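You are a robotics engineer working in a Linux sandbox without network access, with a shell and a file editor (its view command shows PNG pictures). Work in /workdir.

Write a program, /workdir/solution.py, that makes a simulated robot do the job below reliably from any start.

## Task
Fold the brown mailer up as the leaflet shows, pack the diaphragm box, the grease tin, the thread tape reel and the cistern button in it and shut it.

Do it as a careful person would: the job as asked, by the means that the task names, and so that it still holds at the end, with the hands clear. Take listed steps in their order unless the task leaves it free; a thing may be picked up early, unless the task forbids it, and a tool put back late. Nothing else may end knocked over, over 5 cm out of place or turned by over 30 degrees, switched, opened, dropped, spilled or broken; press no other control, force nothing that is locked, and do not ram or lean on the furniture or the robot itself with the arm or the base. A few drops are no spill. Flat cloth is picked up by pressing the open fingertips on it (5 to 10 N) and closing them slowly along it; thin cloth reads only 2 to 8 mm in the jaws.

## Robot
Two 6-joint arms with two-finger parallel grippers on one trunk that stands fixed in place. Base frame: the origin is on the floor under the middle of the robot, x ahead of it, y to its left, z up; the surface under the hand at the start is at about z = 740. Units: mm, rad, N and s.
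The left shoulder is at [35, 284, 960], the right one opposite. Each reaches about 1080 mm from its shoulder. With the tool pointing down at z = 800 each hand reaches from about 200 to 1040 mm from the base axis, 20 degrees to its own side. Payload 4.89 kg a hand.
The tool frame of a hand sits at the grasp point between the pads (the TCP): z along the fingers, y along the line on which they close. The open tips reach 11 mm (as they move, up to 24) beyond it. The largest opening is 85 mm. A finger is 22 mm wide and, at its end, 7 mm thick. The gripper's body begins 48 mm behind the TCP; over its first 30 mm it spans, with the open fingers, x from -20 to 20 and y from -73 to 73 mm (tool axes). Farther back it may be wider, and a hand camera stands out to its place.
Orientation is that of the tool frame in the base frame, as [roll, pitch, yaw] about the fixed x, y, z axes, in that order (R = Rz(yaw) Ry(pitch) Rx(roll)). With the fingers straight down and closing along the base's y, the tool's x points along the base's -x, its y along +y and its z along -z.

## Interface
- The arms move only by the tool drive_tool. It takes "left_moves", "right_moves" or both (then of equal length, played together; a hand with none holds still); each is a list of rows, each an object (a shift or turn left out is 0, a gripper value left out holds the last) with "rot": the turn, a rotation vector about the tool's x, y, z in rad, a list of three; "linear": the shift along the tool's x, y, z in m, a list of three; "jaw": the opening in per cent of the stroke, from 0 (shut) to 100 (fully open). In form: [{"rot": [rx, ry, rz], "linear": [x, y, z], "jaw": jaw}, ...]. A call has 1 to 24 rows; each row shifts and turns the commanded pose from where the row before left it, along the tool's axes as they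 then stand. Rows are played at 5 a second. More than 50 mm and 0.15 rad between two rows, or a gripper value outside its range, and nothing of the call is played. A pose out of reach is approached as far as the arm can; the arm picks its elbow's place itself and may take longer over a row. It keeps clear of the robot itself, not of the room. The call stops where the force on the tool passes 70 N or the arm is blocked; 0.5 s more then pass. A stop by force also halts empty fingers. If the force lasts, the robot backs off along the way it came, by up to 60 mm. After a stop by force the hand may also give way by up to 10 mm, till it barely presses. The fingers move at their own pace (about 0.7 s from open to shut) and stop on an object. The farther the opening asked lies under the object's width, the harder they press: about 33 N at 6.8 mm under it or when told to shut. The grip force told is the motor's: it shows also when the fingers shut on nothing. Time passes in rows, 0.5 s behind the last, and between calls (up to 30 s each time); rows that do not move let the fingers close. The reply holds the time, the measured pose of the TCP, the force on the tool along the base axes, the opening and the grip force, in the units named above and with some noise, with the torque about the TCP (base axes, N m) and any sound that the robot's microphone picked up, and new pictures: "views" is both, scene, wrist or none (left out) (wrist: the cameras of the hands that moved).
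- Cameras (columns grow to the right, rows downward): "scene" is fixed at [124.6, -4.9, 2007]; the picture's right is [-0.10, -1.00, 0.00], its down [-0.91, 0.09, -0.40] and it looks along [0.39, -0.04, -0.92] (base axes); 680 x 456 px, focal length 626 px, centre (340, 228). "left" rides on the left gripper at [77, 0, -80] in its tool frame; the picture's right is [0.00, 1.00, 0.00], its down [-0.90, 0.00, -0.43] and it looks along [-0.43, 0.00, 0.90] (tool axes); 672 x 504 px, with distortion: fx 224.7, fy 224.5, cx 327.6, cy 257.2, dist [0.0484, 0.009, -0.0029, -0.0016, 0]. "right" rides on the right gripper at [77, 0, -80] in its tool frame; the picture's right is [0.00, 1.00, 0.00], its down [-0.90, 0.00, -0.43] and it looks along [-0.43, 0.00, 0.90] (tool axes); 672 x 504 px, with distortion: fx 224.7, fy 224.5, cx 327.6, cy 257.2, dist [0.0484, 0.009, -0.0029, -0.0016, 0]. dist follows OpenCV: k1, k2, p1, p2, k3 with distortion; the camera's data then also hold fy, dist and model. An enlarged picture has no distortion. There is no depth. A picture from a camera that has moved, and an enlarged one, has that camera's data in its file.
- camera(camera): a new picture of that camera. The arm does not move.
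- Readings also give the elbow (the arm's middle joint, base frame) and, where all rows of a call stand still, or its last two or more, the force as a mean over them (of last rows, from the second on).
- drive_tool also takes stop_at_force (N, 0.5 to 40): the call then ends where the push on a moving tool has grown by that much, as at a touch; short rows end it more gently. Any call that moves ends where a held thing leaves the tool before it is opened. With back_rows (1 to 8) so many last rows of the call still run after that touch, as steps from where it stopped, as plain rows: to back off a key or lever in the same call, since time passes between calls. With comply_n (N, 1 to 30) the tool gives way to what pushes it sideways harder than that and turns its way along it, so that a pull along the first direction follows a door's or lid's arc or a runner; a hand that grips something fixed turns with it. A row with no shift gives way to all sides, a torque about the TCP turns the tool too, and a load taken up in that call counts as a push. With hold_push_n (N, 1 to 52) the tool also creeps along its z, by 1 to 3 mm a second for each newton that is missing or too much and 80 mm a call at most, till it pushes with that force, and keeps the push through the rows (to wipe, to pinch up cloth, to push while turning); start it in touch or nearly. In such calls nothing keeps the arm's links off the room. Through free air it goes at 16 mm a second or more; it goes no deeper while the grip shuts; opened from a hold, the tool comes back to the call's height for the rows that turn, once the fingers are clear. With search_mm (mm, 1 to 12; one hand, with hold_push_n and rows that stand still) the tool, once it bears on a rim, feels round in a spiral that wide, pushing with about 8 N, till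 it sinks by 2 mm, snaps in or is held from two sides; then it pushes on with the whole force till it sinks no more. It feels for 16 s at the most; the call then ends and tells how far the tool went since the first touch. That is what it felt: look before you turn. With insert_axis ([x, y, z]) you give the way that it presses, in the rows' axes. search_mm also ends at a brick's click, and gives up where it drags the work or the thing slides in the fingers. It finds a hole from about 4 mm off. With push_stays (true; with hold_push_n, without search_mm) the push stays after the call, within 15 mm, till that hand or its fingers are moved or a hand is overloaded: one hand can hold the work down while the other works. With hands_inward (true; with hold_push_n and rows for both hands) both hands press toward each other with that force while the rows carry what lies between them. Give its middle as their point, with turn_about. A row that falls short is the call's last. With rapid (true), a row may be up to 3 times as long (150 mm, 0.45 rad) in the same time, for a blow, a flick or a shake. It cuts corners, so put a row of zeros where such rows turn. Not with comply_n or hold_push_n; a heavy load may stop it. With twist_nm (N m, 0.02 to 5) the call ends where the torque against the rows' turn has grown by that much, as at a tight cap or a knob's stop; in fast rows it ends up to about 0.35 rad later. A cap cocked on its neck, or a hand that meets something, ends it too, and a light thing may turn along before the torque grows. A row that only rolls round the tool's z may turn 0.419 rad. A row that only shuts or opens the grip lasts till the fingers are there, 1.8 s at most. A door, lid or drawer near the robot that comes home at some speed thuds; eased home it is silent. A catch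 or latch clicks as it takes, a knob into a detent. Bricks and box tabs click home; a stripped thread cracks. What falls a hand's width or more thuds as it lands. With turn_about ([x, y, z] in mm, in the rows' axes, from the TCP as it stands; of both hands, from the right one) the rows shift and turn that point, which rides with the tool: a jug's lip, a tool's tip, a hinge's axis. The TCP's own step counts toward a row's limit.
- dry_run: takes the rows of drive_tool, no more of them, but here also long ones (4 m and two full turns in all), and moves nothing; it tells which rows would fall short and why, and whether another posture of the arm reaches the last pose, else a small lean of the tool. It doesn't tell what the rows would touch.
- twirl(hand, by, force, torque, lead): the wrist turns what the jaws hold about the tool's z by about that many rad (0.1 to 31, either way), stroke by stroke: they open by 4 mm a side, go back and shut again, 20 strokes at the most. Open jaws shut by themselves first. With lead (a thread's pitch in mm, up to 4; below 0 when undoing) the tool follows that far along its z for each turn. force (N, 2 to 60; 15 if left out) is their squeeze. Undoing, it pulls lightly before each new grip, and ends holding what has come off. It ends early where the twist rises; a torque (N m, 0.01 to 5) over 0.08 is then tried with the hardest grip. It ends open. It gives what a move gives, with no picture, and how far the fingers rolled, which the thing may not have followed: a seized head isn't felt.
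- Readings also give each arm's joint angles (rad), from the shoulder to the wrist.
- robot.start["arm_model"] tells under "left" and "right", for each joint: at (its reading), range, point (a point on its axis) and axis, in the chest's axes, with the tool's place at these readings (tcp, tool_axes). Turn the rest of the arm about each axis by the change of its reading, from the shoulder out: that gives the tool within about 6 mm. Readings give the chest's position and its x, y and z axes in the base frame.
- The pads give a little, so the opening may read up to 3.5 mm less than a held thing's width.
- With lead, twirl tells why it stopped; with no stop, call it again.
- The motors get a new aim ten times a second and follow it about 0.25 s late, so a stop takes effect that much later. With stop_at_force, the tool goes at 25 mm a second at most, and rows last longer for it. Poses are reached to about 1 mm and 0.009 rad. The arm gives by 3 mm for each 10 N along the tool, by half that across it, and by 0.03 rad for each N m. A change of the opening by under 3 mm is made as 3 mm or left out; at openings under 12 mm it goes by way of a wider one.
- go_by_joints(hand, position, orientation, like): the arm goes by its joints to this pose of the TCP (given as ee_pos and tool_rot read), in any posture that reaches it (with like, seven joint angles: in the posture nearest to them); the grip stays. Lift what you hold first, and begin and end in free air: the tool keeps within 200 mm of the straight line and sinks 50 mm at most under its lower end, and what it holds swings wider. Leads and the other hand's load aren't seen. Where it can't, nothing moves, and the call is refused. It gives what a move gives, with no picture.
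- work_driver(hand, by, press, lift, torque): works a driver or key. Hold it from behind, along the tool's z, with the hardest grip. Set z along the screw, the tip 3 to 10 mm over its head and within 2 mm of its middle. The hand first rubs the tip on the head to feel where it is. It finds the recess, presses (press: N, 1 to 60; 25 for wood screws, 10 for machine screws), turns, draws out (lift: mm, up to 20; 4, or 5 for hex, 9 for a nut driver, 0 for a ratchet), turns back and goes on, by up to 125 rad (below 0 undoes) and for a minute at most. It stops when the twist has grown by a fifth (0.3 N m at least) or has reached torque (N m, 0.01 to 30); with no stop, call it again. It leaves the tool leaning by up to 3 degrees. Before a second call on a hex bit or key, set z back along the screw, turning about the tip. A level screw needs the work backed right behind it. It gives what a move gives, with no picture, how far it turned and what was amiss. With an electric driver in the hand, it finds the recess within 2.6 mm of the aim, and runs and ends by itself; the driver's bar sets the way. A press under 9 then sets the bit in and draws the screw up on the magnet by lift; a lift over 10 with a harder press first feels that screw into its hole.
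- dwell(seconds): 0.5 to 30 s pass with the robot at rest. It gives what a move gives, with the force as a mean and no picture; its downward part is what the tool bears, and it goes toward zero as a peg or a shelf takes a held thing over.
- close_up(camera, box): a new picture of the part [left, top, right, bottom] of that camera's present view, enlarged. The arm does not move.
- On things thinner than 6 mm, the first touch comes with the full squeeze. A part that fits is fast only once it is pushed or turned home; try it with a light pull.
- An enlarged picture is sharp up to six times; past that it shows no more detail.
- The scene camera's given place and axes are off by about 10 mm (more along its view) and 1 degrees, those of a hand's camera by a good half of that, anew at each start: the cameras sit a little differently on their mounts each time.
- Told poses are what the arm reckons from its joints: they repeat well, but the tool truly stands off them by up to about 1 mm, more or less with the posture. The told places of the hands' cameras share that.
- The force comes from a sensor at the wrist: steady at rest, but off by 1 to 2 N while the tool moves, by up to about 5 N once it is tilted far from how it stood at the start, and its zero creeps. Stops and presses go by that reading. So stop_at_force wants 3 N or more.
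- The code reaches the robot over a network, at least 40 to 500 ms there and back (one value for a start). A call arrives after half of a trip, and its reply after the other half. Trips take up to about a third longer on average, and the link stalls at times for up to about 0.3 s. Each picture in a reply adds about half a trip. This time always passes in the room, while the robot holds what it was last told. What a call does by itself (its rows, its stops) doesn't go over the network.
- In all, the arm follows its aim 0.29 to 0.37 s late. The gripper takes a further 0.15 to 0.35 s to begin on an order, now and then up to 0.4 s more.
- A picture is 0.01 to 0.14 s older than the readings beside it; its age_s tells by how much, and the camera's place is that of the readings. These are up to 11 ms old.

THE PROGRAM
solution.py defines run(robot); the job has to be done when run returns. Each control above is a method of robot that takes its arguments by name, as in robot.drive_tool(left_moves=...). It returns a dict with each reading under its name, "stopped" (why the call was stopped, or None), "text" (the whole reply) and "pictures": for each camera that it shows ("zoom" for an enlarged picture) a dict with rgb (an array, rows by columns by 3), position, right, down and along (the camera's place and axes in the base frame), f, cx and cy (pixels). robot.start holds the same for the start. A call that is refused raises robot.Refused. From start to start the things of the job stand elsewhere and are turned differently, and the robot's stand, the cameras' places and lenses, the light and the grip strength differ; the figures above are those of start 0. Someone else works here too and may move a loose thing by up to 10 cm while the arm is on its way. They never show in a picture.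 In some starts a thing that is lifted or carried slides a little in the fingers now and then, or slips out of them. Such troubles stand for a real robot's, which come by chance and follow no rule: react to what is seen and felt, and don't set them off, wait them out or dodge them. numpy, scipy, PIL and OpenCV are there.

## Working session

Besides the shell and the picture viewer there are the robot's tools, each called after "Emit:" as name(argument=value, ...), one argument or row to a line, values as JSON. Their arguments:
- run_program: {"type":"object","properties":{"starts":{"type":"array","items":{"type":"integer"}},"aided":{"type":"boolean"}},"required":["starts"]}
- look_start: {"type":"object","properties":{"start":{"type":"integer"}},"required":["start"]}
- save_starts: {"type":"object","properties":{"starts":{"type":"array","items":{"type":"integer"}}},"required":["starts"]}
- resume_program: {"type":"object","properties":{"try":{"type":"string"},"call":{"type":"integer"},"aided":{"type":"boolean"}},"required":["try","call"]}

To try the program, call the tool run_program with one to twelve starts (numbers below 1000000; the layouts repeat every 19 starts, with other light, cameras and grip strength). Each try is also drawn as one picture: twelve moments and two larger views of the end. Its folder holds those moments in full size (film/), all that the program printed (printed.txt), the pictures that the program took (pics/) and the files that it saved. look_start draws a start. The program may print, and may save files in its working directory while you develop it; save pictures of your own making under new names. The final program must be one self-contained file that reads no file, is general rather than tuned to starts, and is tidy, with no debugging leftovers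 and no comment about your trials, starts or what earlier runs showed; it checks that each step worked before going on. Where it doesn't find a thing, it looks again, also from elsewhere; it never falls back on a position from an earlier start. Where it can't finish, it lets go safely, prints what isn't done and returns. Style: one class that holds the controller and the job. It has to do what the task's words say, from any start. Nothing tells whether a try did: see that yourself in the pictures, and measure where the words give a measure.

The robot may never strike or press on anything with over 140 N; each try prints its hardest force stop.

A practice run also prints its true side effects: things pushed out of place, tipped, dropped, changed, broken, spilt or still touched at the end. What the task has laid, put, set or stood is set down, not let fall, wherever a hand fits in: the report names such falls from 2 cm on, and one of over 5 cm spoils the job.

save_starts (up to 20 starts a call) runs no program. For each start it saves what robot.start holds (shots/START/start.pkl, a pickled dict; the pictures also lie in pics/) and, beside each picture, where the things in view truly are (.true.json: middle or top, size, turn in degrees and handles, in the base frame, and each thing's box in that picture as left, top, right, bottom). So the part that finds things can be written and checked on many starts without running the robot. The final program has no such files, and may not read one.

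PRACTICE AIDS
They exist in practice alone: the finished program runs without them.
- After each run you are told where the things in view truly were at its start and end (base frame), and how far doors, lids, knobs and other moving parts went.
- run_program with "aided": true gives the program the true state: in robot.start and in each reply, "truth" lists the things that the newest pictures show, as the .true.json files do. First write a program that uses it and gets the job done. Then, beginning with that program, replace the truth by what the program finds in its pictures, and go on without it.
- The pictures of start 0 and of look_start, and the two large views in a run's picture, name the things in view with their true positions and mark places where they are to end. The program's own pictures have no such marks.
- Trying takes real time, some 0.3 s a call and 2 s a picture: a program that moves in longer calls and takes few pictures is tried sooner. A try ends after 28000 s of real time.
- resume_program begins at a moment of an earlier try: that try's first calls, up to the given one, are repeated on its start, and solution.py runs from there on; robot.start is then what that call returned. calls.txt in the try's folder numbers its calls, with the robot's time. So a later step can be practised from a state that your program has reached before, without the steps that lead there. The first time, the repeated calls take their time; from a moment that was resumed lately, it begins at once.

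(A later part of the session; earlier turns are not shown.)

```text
truly, at the end (base frame, mm): brown mailer middle [665.0, 51.0, 741.0], turned -91.0 degrees; brown mailer inside top [669.0, 50.0, 743.0], turned -91.0 degrees; brown mailer right wall top middle [664.0, -40.0, 790.0], turned to 90.4 degrees (shut 90.0, open 0.0); brown mailer left wall top middle [666.0, 141.0, 790.0], turned to 89.8 degrees (shut 90.0, open 0.0); brown mailer right outer wall middle [664.0, -43.0, 766.0], turned to 89.4 degrees (shut 90.0, open 0.0); brown mailer left outer wall middle [666.0, 144.0, 766.0], turned to 89.4 degrees (shut 90.0, open 0.0); brown mailer right lid wing middle [663.0, -30.0, 772.0], turned to 95.4 degrees (shut 90.0, open 0.0); brown mailer right inner wall middle [664.0, -36.0, 766.0], turned to 88.8 degrees (shut 90.0, open 0.0); brown mailer left lid wing middle [665.0, 129.0, 772.0], turned to 103.0 degrees (shut 90.0, open 0.0); brown mailer left inner wall middle [666.0, 137.0, 766.0], turned to 89.3 degrees (shut 90.0, open 0.0); brown mailer lid middle [665.0, 51.0, 789.0], turned to 89.1 degrees (shut 90.0, open 0.0); brown mailer tuck flap middle [611.0, 51.0, 768.0], turned to 90.4 degrees (shut 90.0, open 0.0); brown mailer front wall middle [608.0, 51.0, 765.0], turned to 89.0 degrees (shut 90.0, open 0.0); brown mailer back wall middle [721.0, 50.0, 766.0], turned to 91.5 degrees (shut 90.0, open 0.0)
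truly, parts that move: brown mailer right lid wing turns from 90 (shut) to 0 (open) degrees: 0 at the start, -35.5 to 172 on the way, 95.4 at the end; brown mailer tuck flap turns from 90 (shut) to 0 (open) degrees: -0 at the start, -0 to 118.7 on the way, 90.4 at the end; brown mailer right back ear turns from 90 (shut) to 0 (open) degrees: 0 at the start, -77.2 to 157.6 on the way, 89.5 at the end; brown mailer left lid wing turns from 90 (shut) to 0 (open) degrees: 0 at the start, -35.6 to 172 on the way, 103 at the end; brown mailer lid turns from 90 (shut) to 0 (open) degrees: -0 at the start, -1.1 to 89.1 on the way, 89.1 at the end; brown mailer left back ear turns from 90 (shut) to 0 (open) degrees: 0 at the start, -77.2 to 156.3 on the way, 89.5 at the end; brown mailer left inner wall turns from 90 (shut) to 0 (open) degrees: 0 at the start, 0 to 109.5 on the way, 89.3 at the end; brown mailer right inner wall turns from 90 (shut) to 0 (open) degrees: 0 at the start, 0 to 110.9 on the way, 88.8 at the end
The mailer is folded, packed and shut.

start 161: the program ran to its end; ended at 722 s after 365 calls; force stops 0; side effects: none; picture: runs/057_start161/film.png
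truly, at the start (base frame, mm): brown mailer middle [571.0, 46.0, 741.0], turned -69.0 degrees; diaphragm box middle [614.0, 321.0, 749.0], turned -30.0 degrees; brown mailer inside top [574.0, 48.0, 743.0], turned -69.0 degrees; grease tin middle [705.0, 270.0, 749.0], turned 15.0 degrees; thread tape reel middle [571.0, -238.0, 748.0], turned -128.0 degrees; cistern button middle [740.0, -180.0, 749.0], turned 111.0 degrees; brown mailer left back ear middle [604.0, 181.0, 741.0], turned to 0.0 degrees (shut 90.0, open 0.0); brown mailer left inner wall middle [509.0, 207.0, 741.0], turned to 0.0 degrees (shut 90.0, open 0.0); brown mailer left wall top middle [519.0, 182.0, 741.0], turned to 0.0 degrees (shut 90.0, open 0.0); brown mailer left lid wing middle [686.0, 196.0, 741.0], turned to 0.0 degrees (shut 90.0, open 0.0); brown mailer left outer wall middle [529.0, 156.0, 741.0], turned to 0.0 degrees (shut 90.0, open 0.0); brown mailer right front ear middle [537.0, -89.0, 741.0], turned to -0.0 degrees (shut 90.0, open 0.0); brown mailer left front ear middle [456.0, 125.0, 741.0], turned to -0.0 degrees (shut 90.0, open 0.0); brown mailer right inner wall middle [632.0, -114.0, 741.0], turned to 0.0 degrees (shut 90.0, open 0.0); brown mailer back wall middle [646.0, 75.0, 741.0], turned to -0.0 degrees (shut 90.0, open 0.0); brown mailer right wall top middle [622.0, -89.0, 741.0], turned to 0.0 degrees (shut 90.0, open 0.0)
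truly, at the end (base frame, mm): brown mailer middle [514.0, 50.0, 741.0], turned -91.0 degrees; brown mailer left wall top middle [516.0, 141.0, 789.0], turned to 91.4 degrees (shut 90.0, open 0.0); brown mailer right wall top middle [512.0, -40.0, 790.0], turned to 90.0 degrees (shut 90.0, open 0.0); brown mailer right outer wall middle [512.0, -43.0, 766.0], turned to 89.4 degrees (shut 90.0, open 0.0); brown mailer left outer wall middle [516.0, 144.0, 766.0], turned to 89.4 degrees (shut 90.0, open 0.0); brown mailer right lid wing middle [511.0, -30.0, 773.0], turned to 94.9 degrees (shut 90.0, open 0.0); brown mailer left lid wing middle [514.0, 129.0, 773.0], turned to 103.0 degrees (shut 90.0, open 0.0); brown mailer left inner wall middle [516.0, 137.0, 766.0], turned to 87.8 degrees (shut 90.0, open 0.0); brown mailer lid middle [514.0, 50.0, 790.0], turned to 87.9 degrees (shut 90.0, open 0.0); brown mailer tuck flap middle [460.0, 52.0, 770.0], turned to 91.6 degrees (shut 90.0, open 0.0); brown mailer front wall middle [457.0, 52.0, 765.0], turned to 89.0 degrees (shut 90.0, open 0.0); brown mailer back wall middle [570.0, 49.0, 766.0], turned to 91.5 degrees (shut 90.0, open 0.0)
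truly, parts that move: brown mailer left back ear turns from 90 (shut) to 0 (open) degrees: 0 at the start, -77.4 to 158.3 on the way, 89.5 at the end; brown mailer left inner wall turns from 90 (shut) to 0 (open) degrees: 0 at the start, 0 to 108.5 on the way, 87.8 at the end; brown mailer left wall top turns from 90 (shut) to 0 (open) degrees: 0 at the start, -0.4 to 99.3 on the way, 91.4 at the end; brown mailer left lid wing turns from 90 (shut) to 0 (open) degrees: 0 at the start, -35.5 to 172 on the way, 103 at the end; brown mailer left outer wall turns from 90 (shut) to 0 (open) degrees: 0 at the start, -0.1 to 90.5 on the way, 89.4 at the end; brown mailer right front ear turns from 90 (shut) to 0 (open) degrees: -0 at the start, -78.9 to 160.1 on the way, 89.5 at the end; brown mailer left front ear turns from 90 (shut) to 0 (open) degrees: -0 at the start, -78.9 to 159.2 on the way, 89.5 at the end; brown mailer right inner wall turns from 90 (shut) to 0 (open) degrees: 0 at the start, 0 to 109.3 on the way, 89.1 at the end
The mailer is folded, packed and shut.

start 162: the program ran to its end; ended at 911 s after 423 calls; force stops 0; side effects: none; picture: runs/057_start162/film.png
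truly, at the start (base frame, mm): brown mailer middle [763.0, 157.0, 741.0], turned 75.0 degrees; diaphragm box middle [764.0, 400.0, 749.0], turned -170.0 degrees; brown mailer inside top [760.0, 158.0, 743.0], turned 75.0 degrees; grease tin middle [657.0, 478.0, 749.0], turned -129.0 degrees; thread tape reel middle [571.0, -207.0, 748.0], turned 131.0 degrees; cistern button middle [787.0, -137.0, 749.0], turned 175.0 degrees; brown mailer left inner wall middle [718.0, -8.0, 741.0], turned to 0.0 degrees (shut 90.0, open 0.0); brown mailer right lid wing middle [634.0, 295.0, 741.0], turned to 0.0 degrees (shut 90.0, open 0.0); brown mailer right back ear middle [717.0, 289.0, 741.0], turned to 0.0 degrees (shut 90.0, open 0.0); brown mailer left wall top middle [725.0, 18.0, 741.0], turned to 0.0 degrees (shut 90.0, open 0.0); brown mailer left outer wall middle [733.0, 44.0, 741.0], turned to -0.0 degrees (shut 90.0, open 0.0); brown mailer right inner wall middle [809.0, 323.0, 741.0], turned to 0.0 degrees (shut 90.0, open 0.0); brown mailer right wall top middle [801.0, 297.0, 741.0], turned to 0.0 degrees (shut 90.0, open 0.0); brown mailer right outer wall middle [794.0, 271.0, 741.0], turned to -0.0 degrees (shut 90.0, open 0.0); brown mailer lid middle [610.0, 199.0, 741.0], turned to -0.0 degrees (shut 90.0, open 0.0); brown mailer left front ear middle [810.0, 26.0, 741.0], turned to -0.0 degrees (shut 90.0, open 0.0)
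truly, at the end (base frame, mm): brown mailer middle [612.0, 52.0, 741.0], turned -92.0 degrees; brown mailer right wall top middle [608.0, -38.0, 790.0], turned to 89.7 degrees (shut 90.0, open 0.0); brown mailer left wall top middle [615.0, 142.0, 790.0], turned to 90.3 degrees (shut 90.0, open 0.0); brown mailer right outer wall middle [608.0, -41.0, 766.0], turned to 89.4 degrees (shut 90.0, open 0.0); brown mailer left outer wall middle [615.0, 146.0, 766.0], turned to 89.4 degrees (shut 90.0, open 0.0); brown mailer right lid wing middle [607.0, -26.0, 773.0], turned to 101.2 degrees (shut 90.0, open 0.0); brown mailer left lid wing middle [613.0, 130.0, 773.0], turned to 103.2 degrees (shut 90.0, open 0.0); brown mailer right inner wall middle [608.0, -34.0, 766.0], turned to 89.5 degrees (shut 90.0, open 0.0); brown mailer left inner wall middle [615.0, 138.0, 766.0], turned to 88.9 degrees (shut 90.0, open 0.0); brown mailer lid middle [612.0, 52.0, 789.0], turned to 88.6 degrees (shut 90.0, open 0.0); brown mailer tuck flap middle [558.0, 54.0, 769.0], turned to 90.9 degrees (shut 90.0, open 0.0); brown mailer front wall middle [555.0, 54.0, 765.0], turned to 89.0 degrees (shut 90.0, open 0.0); brown mailer back wall middle [667.0, 50.0, 766.0], turned to 91.5 degrees (shut 90.0, open 0.0)
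truly, parts that move: brown mailer left inner wall turns from 90 (shut) to 0 (open) degrees: 0 at the start, 0 to 109.5 on the way, 88.9 at the end; brown mailer right lid wing turns from 90 (shut) to 0 (open) degrees: 0 at the start, -35.5 to 172 on the way, 101.2 at the end; brown mailer right back ear turns from 90 (shut) to 0 (open) degrees: 0 at the start, -78.5 to 152.8 on the way, 89.5 at the end; brown mailer left wall top turns from 90 (shut) to 0 (open) degrees: 0 at the start, -0.6 to 99.3 on the way, 90.3 at the end; brown mailer left outer wall turns from 90 (shut) to 0 (open) degrees: -0 at the start, -0.1 to 90.5 on the way, 89.4 at the end; brown mailer right inner wall turns from 90 (shut) to 0 (open) degrees: 0 at the start, 0 to 109.6 on the way, 89.5 at the end; brown mailer right wall top turns from 90 (shut) to 0 (open) degrees: 0 at the start, 0 to 98.7 on the way, 89.7 at the end; brown mailer right outer wall turns from 90 (shut) to 0 (open) degrees: -0 at the start, -0.1 to 90.6 on the way, 89.4 at the end
Packing the diaphragm box: stopped in row 14 (left hand): the held thing left the tool; the commanded pose is now the measured one
The mailer is folded, packed and shut.

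start 163: the program ran to its end; ended at 795 s after 354 calls; force stops 0; side effects: none; picture: runs/057_start163/film.png
truly, at the start (base frame, mm): brown mailer middle [612.0, 57.0, 741.0], turned -90.0 degrees; diaphragm box middle [563.0, 340.0, 749.0], turned -45.0 degrees; brown mailer inside top [616.0, 57.0, 743.0], turned -90.0 degrees; grease tin middle [613.0, 461.0, 749.0], turned 11.0 degrees; thread tape reel middle [578.0, -212.0, 748.0], turned -37.0 degrees; cistern button middle [480.0, -148.0, 749.0], turned 33.0 degrees; brown mailer left inner wall middle [612.0, 229.0, 741.0], turned to 0.0 degrees (shut 90.0, open 0.0); brown mailer left wall top middle [612.0, 202.0, 741.0], turned to 0.0 degrees (shut 90.0, open 0.0); brown mailer left back ear middle [691.0, 171.0, 741.0], turned to 0.0 degrees (shut 90.0, open 0.0); brown mailer right inner wall middle [611.0, -114.0, 741.0], turned to 0.0 degrees (shut 90.0, open 0.0); brown mailer right wall top middle [611.0, -88.0, 741.0], turned to 0.0 degrees (shut 90.0, open 0.0); brown mailer left outer wall middle [612.0, 175.0, 741.0], turned to -0.0 degrees (shut 90.0, open 0.0); brown mailer left lid wing middle [773.0, 156.0, 741.0], turned to 0.0 degrees (shut 90.0, open 0.0); brown mailer right outer wall middle [611.0, -60.0, 741.0], turned to -0.0 degrees (shut 90.0, open 0.0); brown mailer right back ear middle [691.0, -57.0, 741.0], turned to 0.0 degrees (shut 90.0, open 0.0); brown mailer right front ear middle [532.0, -57.0, 741.0], turned to -0.0 degrees (shut 90.0, open 0.0)
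truly, at the end (base frame, mm): brown mailer middle [513.0, 57.0, 741.0], turned -91.0 degrees; brown mailer right wall top middle [511.0, -33.0, 790.0], turned to 90.3 degrees (shut 90.0, open 0.0); brown mailer left wall top middle [515.0, 148.0, 790.0], turned to 90.5 degrees (shut 90.0, open 0.0); brown mailer right outer wall middle [511.0, -36.0, 766.0], turned to 89.4 degrees (shut 90.0, open 0.0); brown mailer left outer wall middle [515.0, 151.0, 766.0], turned to 89.4 degrees (shut 90.0, open 0.0); brown mailer right lid wing middle [510.0, -23.0, 772.0], turned to 96.0 degrees (shut 90.0, open 0.0); brown mailer left lid wing middle [513.0, 135.0, 773.0], turned to 102.9 degrees (shut 90.0, open 0.0); brown mailer right inner wall middle [511.0, -29.0, 766.0], turned to 88.9 degrees (shut 90.0, open 0.0); brown mailer left inner wall middle [515.0, 144.0, 766.0], turned to 88.7 degrees (shut 90.0, open 0.0); brown mailer lid middle [513.0, 57.0, 790.0], turned to 88.5 degrees (shut 90.0, open 0.0); brown mailer tuck flap middle [459.0, 58.0, 769.0], turned to 91.0 degrees (shut 90.0, open 0.0); brown mailer front wall middle [456.0, 59.0, 765.0], turned to 89.0 degrees (shut 90.0, open 0.0); brown mailer back wall middle [569.0, 56.0, 766.0], turned to 91.5 degrees (shut 90.0, open 0.0)
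truly, parts that move: brown mailer left inner wall turns from 90 (shut) to 0 (open) degrees: 0 at the start, 0 to 109.3 on the way, 88.7 at the end; brown mailer left wall top turns from 90 (shut) to 0 (open) degrees: 0 at the start, -0.5 to 99.1 on the way, 90.5 at the end; brown mailer left back ear turns from 90 (shut) to 0 (open) degrees: 0 at the start, -78.1 to 156.6 on the way, 89.5 at the end; brown mailer right inner wall turns from 90 (shut) to 0 (open) degrees: 0 at the start, 0 to 109.2 on the way, 88.9 at the end; brown mailer right wall top turns from 90 (shut) to 0 (open) degrees: 0 at the start, -0.2 to 99 on the way, 90.3 at the end; brown mailer left outer wall turns from 90 (shut) to 0 (open) degrees: -0 at the start, -0 to 90.6 on the way, 89.4 at the end; brown mailer left lid wing turns from 90 (shut) to 0 (open) degrees: 0 at the start, -35.6 to 172 on the way, 102.9 at the end; brown mailer right outer wall turns from 90 (shut) to 0 (open) degrees: -0 at the start, -0 to 90.6 on the way, 89.4 at the end
The mailer is folded, packed and shut.
```

```bash
cd /workdir; cmp solution.py dev/main_057.py && echo same; ls runs/057_start161 runs/057_start161/film; ls runs/057_start161/pics | tail -12; ls runs/057_start161/pics | wc -l
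```

```text
same
runs/057_start161:
calls.txt
film
film.png
pics
printed.txt
solution.py

runs/057_start161/film:
00_0s.png
01_28s.png
02_61s.png
03_89s.png
04_128s.png
05_166s.png
06_236s.png
07_295s.png
08_414s.png
09_512s.png
10_669s.png
11_722s.png
369_left.json
369_left.png
369_right.json
369_right.png
394_left.json
394_left.png
394_right.json
394_right.png
414_left.json
414_left.png
414_right.json
414_right.png
126
```

View /workdir/runs/057_start161/film.png

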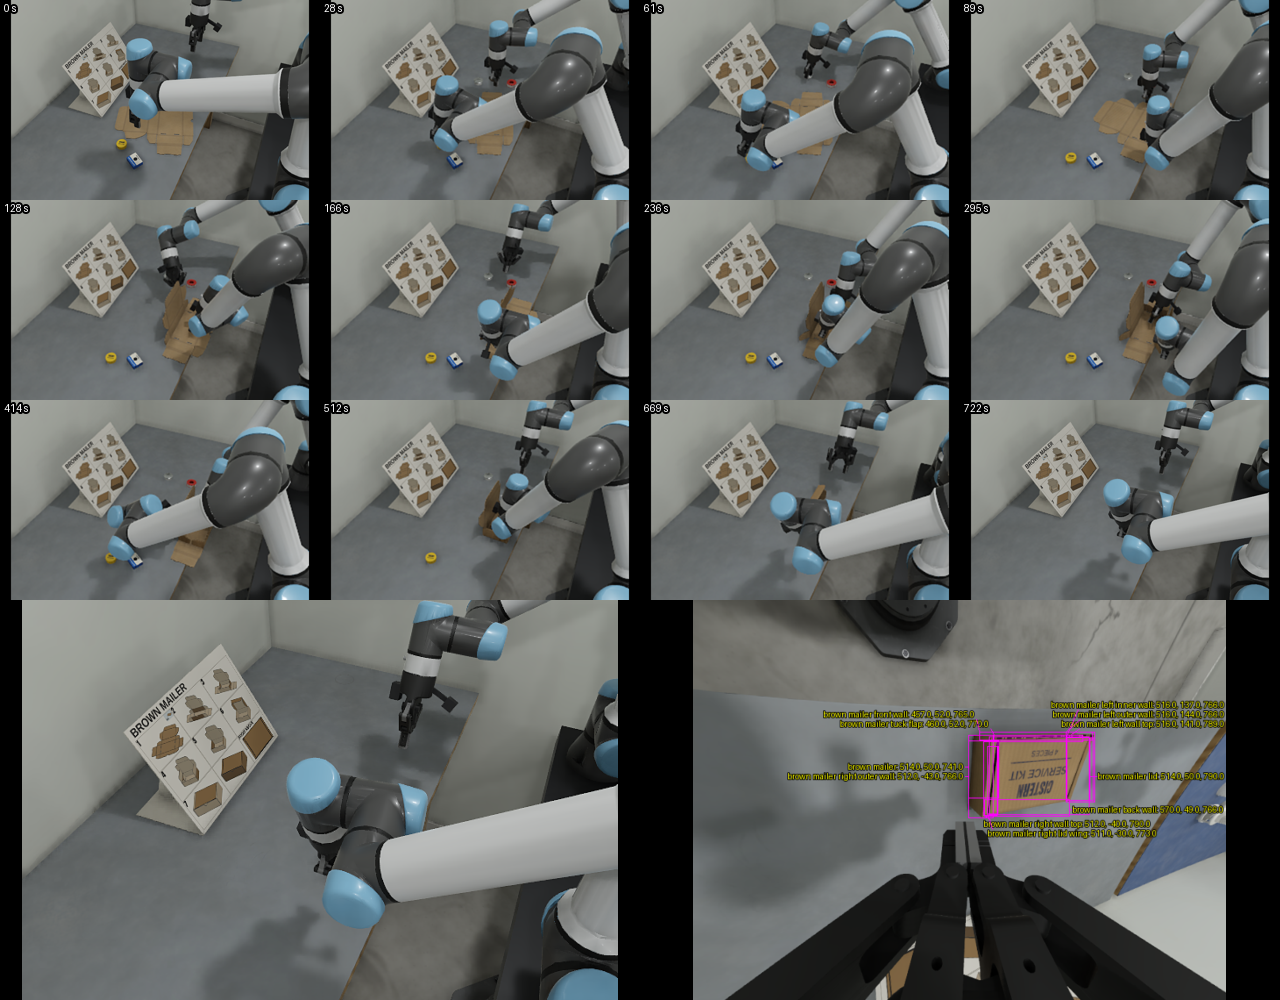

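```bash
cd /workdir; for d in runs/055_*; do echo -n "$d "; grep observe $d/log.txt | tail -1 | grep -o "lid=[^ ]*\|flap=[^ ]*" | tr '\n' ' '; echo; done; diff dev/main_055.py dev/main_057.py; tail -22 runs/057_start161/calls.txt | cut -c1-220; ls runs/057_start161/pics | grep png | tail -24 | tr '\n' ' '
```

```text
runs/055_start114 lid=85 flap=90 
runs/055_start115 lid=89 flap=90 
runs/055_start116 lid=90 flap=90 
runs/055_start117 lid=85 flap=90 
runs/055_start120 lid=85 flap=90 
runs/055_start121 lid=85 flap=90 
runs/055_start122 lid=85 flap=90 
runs/055_start124 lid=85 flap=90 
runs/055_start127 lid=85 flap=90 
runs/055_start129 lid=90 flap=90 
runs/055_start130 lid=85 flap=90 
runs/055_start97 lid=89 flap=90 
1138c1138,1139
<         action = self.stow
---
>         """Puts a thing in its slot; one that lies askew is drawn there, one that slipped is taken and set down anew."""
>         action, slipped = self.stow, False
1140c1141,1144
<             if not self.attempt(f'Packing the {name}', action, name) or attempt:
---
>             failed = not self.attempt(f'Packing the {name}', action, name)
>             if action == self.stow:
>                 slipped = failed
>             if failed or attempt:
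1146c1150,1152
<             off = self.in_frame(name) - self.slot(name)
---
>             off, grasp = self.in_frame(name) - self.slot(name), self.choose_grasp(name, (PACKING_LEAN,), False)
>             if slipped and grasp and attempt < 4:
>                 continue
1149c1155
<             if abs(off[2]) < 5 and attempt % 3 < 2 or not self.choose_grasp(name, (PACKING_LEAN,), False):
---
>             if abs(off[2]) < 5 and attempt % 3 < 2 or not grasp:
344 672.9 s drive_tool
345 673.9 s drive_tool
346 675.0 s go_by_joints
347 676.4 s drive_tool
348 681.2 s drive_tool
349 682.4 s drive_tool
350 683.6 s drive_tool
351 684.6 s drive_tool
352 688.8 s drive_tool
353 692.2 s drive_tool
354 695.0 s drive_tool
355 696.8 s drive_tool
356 698.6 s drive_tool
357 699.6 s drive_tool
358 701.5 s drive_tool
359 702.9 s drive_tool
360 711.5 s dwell
361 714.1 s drive_tool
362 717.3 s drive_tool
363 719.2 s drive_tool
364 720.2 s drive_tool
365 722.0 s drive_tool
233_left.png 233_right.png 274_left.png 274_right.png 285_left.png 285_right.png 288_left.png 303_left.png 305_left.png 308_left.png 323_left.png 325_left.png 328_right.png 343_right.png 345_right.png 348_right.png 363_right.png 365_right.png 369_left.png 369_right.png 394_left.png 394_right.png 414_left.png 414_right.png 
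```

```bash
cd /workdir; cat > /tmp/sheet57.py <<'E'
import glob, json, sys, os, re, cv2, numpy as np
run = sys.argv[1]
rows = []
for d in sorted(glob.glob(f'runs/{run}_*')):
    pics = sorted(glob.glob(d + '/pics/*.png'), key=lambda p: (int(re.search(r'/(\d+)_', p[len(d):]).group(1)), p))
    nums = {}
    for p in pics:
        nums.setdefault(int(os.path.basename(p).split('_')[0]), []).append(p)
    singles = [v[0] for k, v in sorted(nums.items()) if len(v) == 1]
    last_single = singles[-2]
    doubles = [v for k, v in sorted(nums.items()) if len(v) == 2]
    tiles = []
    for p, box in ((last_single, (160, 20, 520, 300)), (doubles[-1][0], (150, 30, 510, 310)), (doubles[-1][1], (150, 30, 510, 310))):
        im = cv2.imread(p)[box[1]:box[3], box[0]:box[2]]
        im = cv2.resize(im, (270, 210), interpolation=cv2.INTER_AREA)
        cv2.putText(im, d[-3:] + ' ' + os.path.basename(p)[:-4], (3, 14), 0, .45, (0, 255, 255), 1)
        tiles.append(im)
    rows.append(np.hstack(tiles))
if len(rows) % 2: rows.append(rows[0] * 0)
cv2.imwrite(f'/tmp/sheet_{run}.png', np.vstack([np.hstack(rows[i:i + 2]) for i in range(0, len(rows), 2)]))
E
python3 /tmp/sheet57.py 057; ls -la /tmp/sheet_057.png
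```

```text
-rw-r--r-- 1 agent agent 2654671 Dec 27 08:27 /tmp/sheet_057.png
```

View /tmp/sheet_057.png

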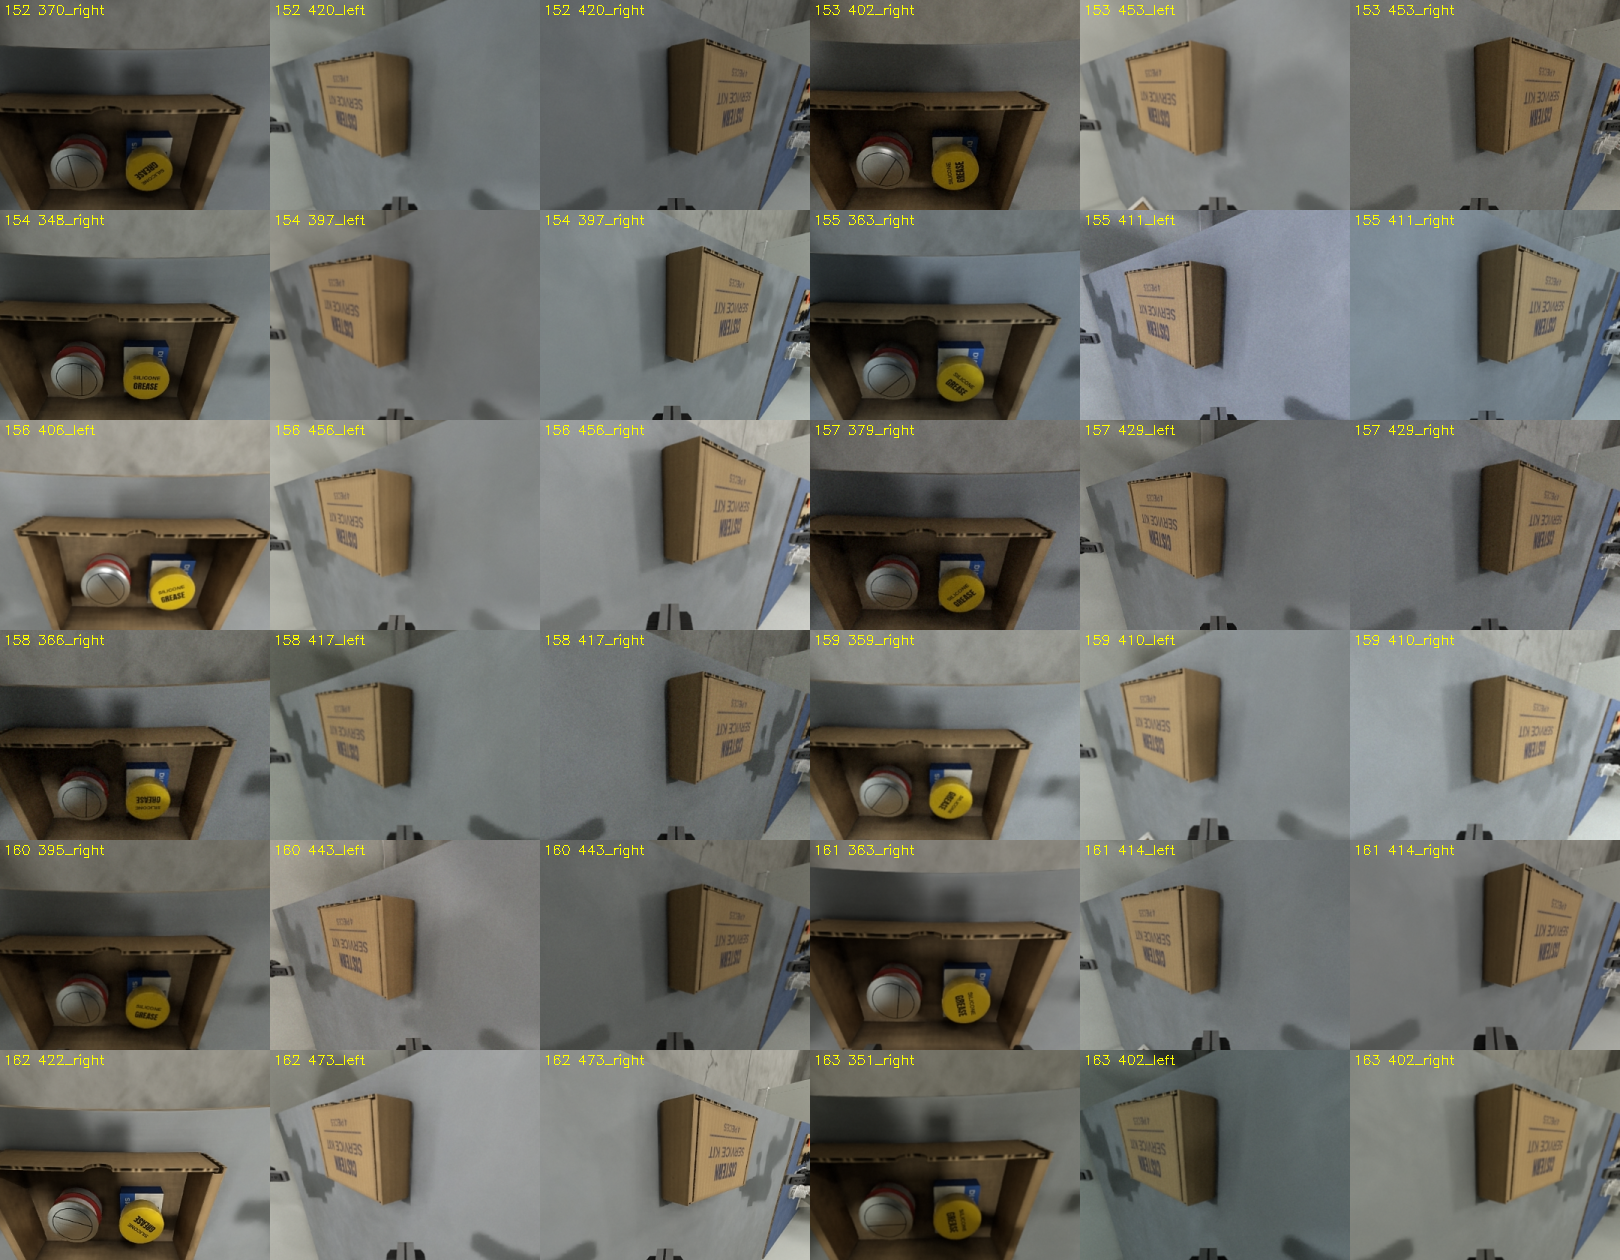

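```bash
cd /workdir; for s in 153 156 162; do echo == $s; grep -n -i "left the tool\|stopped" runs/057_start$s/calls.txt | head -20; ls runs/057_start$s/pics | grep png | tr '\n' ' ' | sed 's/.png//g'; echo; done; head -5 runs/057_start156/calls.txt; cat runs/057_start156/pics/$(ls runs/057_start156/pics | grep json | tail -1) | head -c 900
```

```text
== 153
000_left 000_right 000_scene 002_left 002_right 005_left 005_right 007_left 007_right 010_left 010_right 013_left 013_right 017_left 031_left 046_left 049_right 064_right 067_right 081_right 084_left 084_right 086_left 086_right 093_left 093_right 097_left 097_right 103_left 103_right 107_left 107_right 113_left 113_right 115_left 115_right 121_left 121_right 152_left 152_right 174_left 174_right 193_left 193_right 213_left 213_right 233_left 233_right 243_left 243_right 274_left 274_right 312_left 312_right 322_left 322_right 325_left 341_left 343_left 346_right 362_right 364_right 367_right 383_right 385_right 388_right 402_right 405_right 409_left 409_right 433_left 433_right 453_left 453_right 
== 156
000_left 000_right 000_scene 002_left 002_right 005_left 005_right 008_left 008_right 012_left 012_right 014_left 014_right 017_left 032_left 035_left 050_left 053_left 053_right 057_left 057_right 064_left 064_right 067_left 067_right 074_left 074_right 077_left 077_right 083_left 083_right 086_left 086_right 091_left 091_right 123_left 123_right 144_left 144_right 164_left 164_right 184_left 184_right 204_left 204_right 214_left 214_right 244_left 244_right 282_left 282_right 293_left 293_right 297_left 312_left 314_left 317_left 332_left 334_left 337_right 353_right 355_right 358_right 373_left 373_right 378_left 380_left 383_left 383_right 385_right 401_left 401_right 406_left 408_left 412_left 412_right 437_left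 437_right 456_left 456_right 
== 162
000_left 000_right 000_scene 002_left 002_right 005_left 005_right 008_left 008_right 012_left 012_right 014_left 014_right 017_left 032_left 035_right 050_right 053_right 068_right 071_left 071_right 073_left 073_right 082_left 082_right 086_left 086_right 092_left 092_right 095_left 095_right 101_left 101_right 105_left 105_right 110_left 110_right 142_left 142_right 163_left 163_right 182_left 182_right 202_left 202_right 223_left 223_right 233_left 233_right 263_left 263_right 303_left 303_right 313_left 313_right 316_left 329_left 329_right 333_right 335_right 339_left 339_right 342_left 358_left 358_right 363_right 365_right 368_left 383_left 385_left 388_right 402_right 405_right 408_right 422_right 424_right 428_left 428_right 453_left 453_right 473_left 473_right 
1 2.5 s drive_tool
2 3.4 s drive_tool
3 7.2 s drive_tool
4 9.0 s drive_tool
5 12.9 s drive_tool
{"position": [491.2, -210.8, 908.3], "right": [-0.0027, 0.6665, 0.7456], "down": [0.9021, -0.3201, 0.2894], "along": [0.4316, 0.6733, -0.6004], "f": 224.7, "cx": 327.6, "cy": 257.2, "fy": 224.5, "dist": [0.0484, 0.009, -0.0029, -0.0016, 0], "model": "radial", "age_s": 0.045}
```

```bash
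cd /workdir; python3 - <<'E'
import cv2, numpy as np
sel = {'153': ['017_left','031_left','046_left'], '156': ['358_right','373_right','383_right','385_right','401_right','401_left'], '162': ['316_left','329_left','339_left','342_left','358_left','358_right']}
tiles=[]
for s,ps in sel.items():
    for p in ps:
        im=cv2.imread(f'runs/057_start{s}/pics/{p}.png')[:380,80:590]
        im=cv2.resize(im,(400,298)); cv2.putText(im,s+' '+p,(3,16),0,.55,(0,255,255),1); tiles.append(im)
tiles.insert(3,tiles[0]*0)
cv2.imwrite('/tmp/slips.png',np.vstack([np.hstack(tiles[i:i+4]) for i in range(0,16,4)]))
E
```

```text
(no output)
```

View /tmp/slips.png

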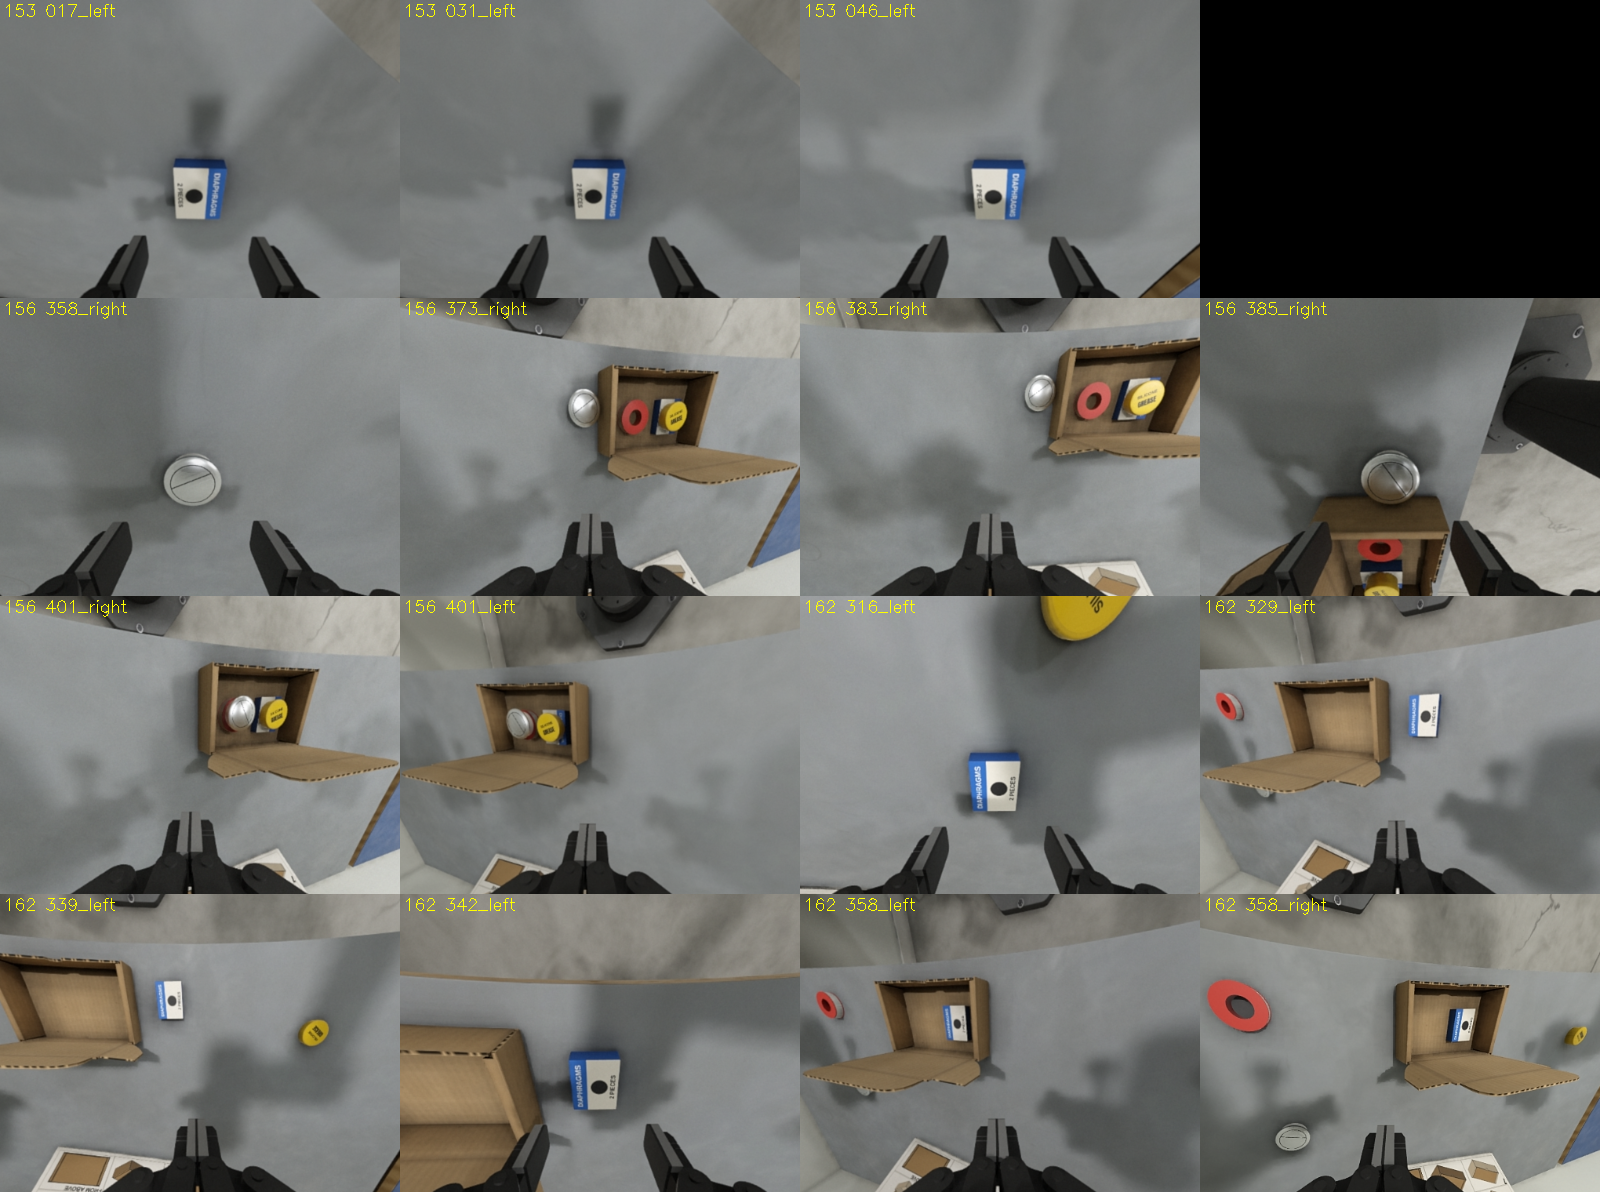

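```bash
cd /workdir; for d in runs/056_*; do echo == $d; grep -A1 "DROP" $d/log.txt | grep -v "^--" | cut -c1-170; tail -1 $d/printed.txt | cut -c1-120; done
```

```text
== runs/056_start133
518 DROP diaphragm box 70
521     STATE diap[-57  -2  12] tilt 0
585 DROP grease tin 77
589     STATE diap[-44   4  12] tilt 0 grea[-58  -2  31] tilt 0
655 DROP thread tape reel 128
658     STATE diap[-42   5  12] tilt 0 grea[-35   4  31] tilt 0 thre[195  10   8] tilt 180
748 DROP cistern button 61
752     STATE diap[-42   5  12] tilt 0 grea[-35   4  31] tilt 0 thre[34  2 11] tilt 180 cist[40 -3 29] tilt 0
The mailer is folded, packed and shut.
== runs/056_start135
463 DROP diaphragm box 115
466     STATE diap[-125    5   22] tilt 90
Stopped: the diaphragm box could not be packed. Not done: pack the diaphragm box; pack the grease tin; pack the thread t
== runs/056_start136
616 DROP diaphragm box 56
621     STATE diap[-34   0  12] tilt 0
657 DROP grease tin 104
660     STATE diap[-34   0  12] tilt 0 grea[-64  -3  27] tilt 119
Stopped: the grease tin was not found. Not done: pack the grease tin; pack the thread tape reel; pack the cistern button
== runs/056_start137
574 DROP diaphragm box 71
578     STATE diap[-46   0  12] tilt 0
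642 DROP grease tin 72
647     STATE diap[-40   4  12] tilt 0 grea[-50  -2  31] tilt 0
714 DROP thread tape reel 98
718     STATE diap[-40   4  12] tilt 0 grea[-36   5  31] tilt 0 thre[73 -3 29] tilt 90
Stopped: the thread tape reel was not found. Not done: pack the thread tape reel; pack the cistern button; fold the wing
== runs/056_start139
550 DROP diaphragm box 62
554     STATE diap[-49   0  12] tilt 0
622 DROP grease tin 60
628     STATE diap[-41   4  12] tilt 0
703 DROP thread tape reel 90
707     STATE diap[-41   4  12] tilt 0 grea[-37   5  31] tilt 0 thre[15 -1 11] tilt 180
786 DROP cistern button 121
789     STATE diap[-41   4  12] tilt 0 grea[-37   5  31] tilt 0 thre[28 -2 11] tilt 180 cist[144  17   9] tilt 0
The mailer is folded, packed and shut.
== runs/056_start140
563 DROP diaphragm box 68
567     STATE diap[-54  -3  12] tilt 0
632 DROP grease tin 57
636     STATE diap[-44   2  12] tilt 0 grea[-46  -6  31] tilt 0
702 DROP thread tape reel 107
705     STATE diap[-43   3  12] tilt 0 grea[-37   4  31] tilt 0 thre[104  -5  25] tilt 90
Stopped: the thread tape reel could not be packed. Not done: pack the thread tape reel; pack the cistern button; fold th
== runs/056_start144
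493 DROP diaphragm box 75
497     STATE diap[-52   2  12] tilt 0
559 DROP grease tin 105
563     STATE diap[-42   5  12] tilt 0 grea[-73  -1  42] tilt 71
Stopped: the grease tin could not be packed. Not done: pack the grease tin; pack the thread tape reel; pack the cistern 
== runs/056_start145
560 DROP diaphragm box 91
564     STATE diap[-43  -3  12] tilt 180
634 DROP grease tin 72
638     STATE diap[-39   2  12] tilt 180 grea[-55  -1  31] tilt 0
706 DROP thread tape reel 76
710     STATE diap[-38   2  12] tilt 180 grea[-36   4  31] tilt 0 thre[55 -4 11] tilt 0
869 DROP cistern button 80
873     STATE diap[-38   2  12] tilt 180 grea[-37   4  31] tilt 0 thre[31  2 11] tilt 0 cist[58 -6 29] tilt 16
The mailer is folded, packed and shut.
== runs/056_start150
556 DROP diaphragm box 67
560     STATE diap[-45  -1  12] tilt 0
629 DROP grease tin 93
633     STATE diap[-41   2  12] tilt 0 grea[-47   9  31] tilt 180
701 DROP thread tape reel 71
706     STATE diap[-40   2  12] tilt 0 grea[-36   3  31] tilt 180 thre[53 -1 11] tilt 0
773 DROP cistern button 95
777     STATE diap[-40   2  12] tilt 0 grea[-36   4  31] tilt 180 thre[39 -2 11] tilt 0 cist[88 -4 61] tilt 0
Stopped: the cistern button was not found. Not done: pack the cistern button; fold the wings and the flap; shut the lid
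== runs/056_start151
456 DROP diaphragm box 93
461     STATE diap[-61  -1  25] tilt 90
Stopped: the diaphragm box was not found. Not done: pack the diaphragm box; pack the grease tin; pack the thread tape re
```

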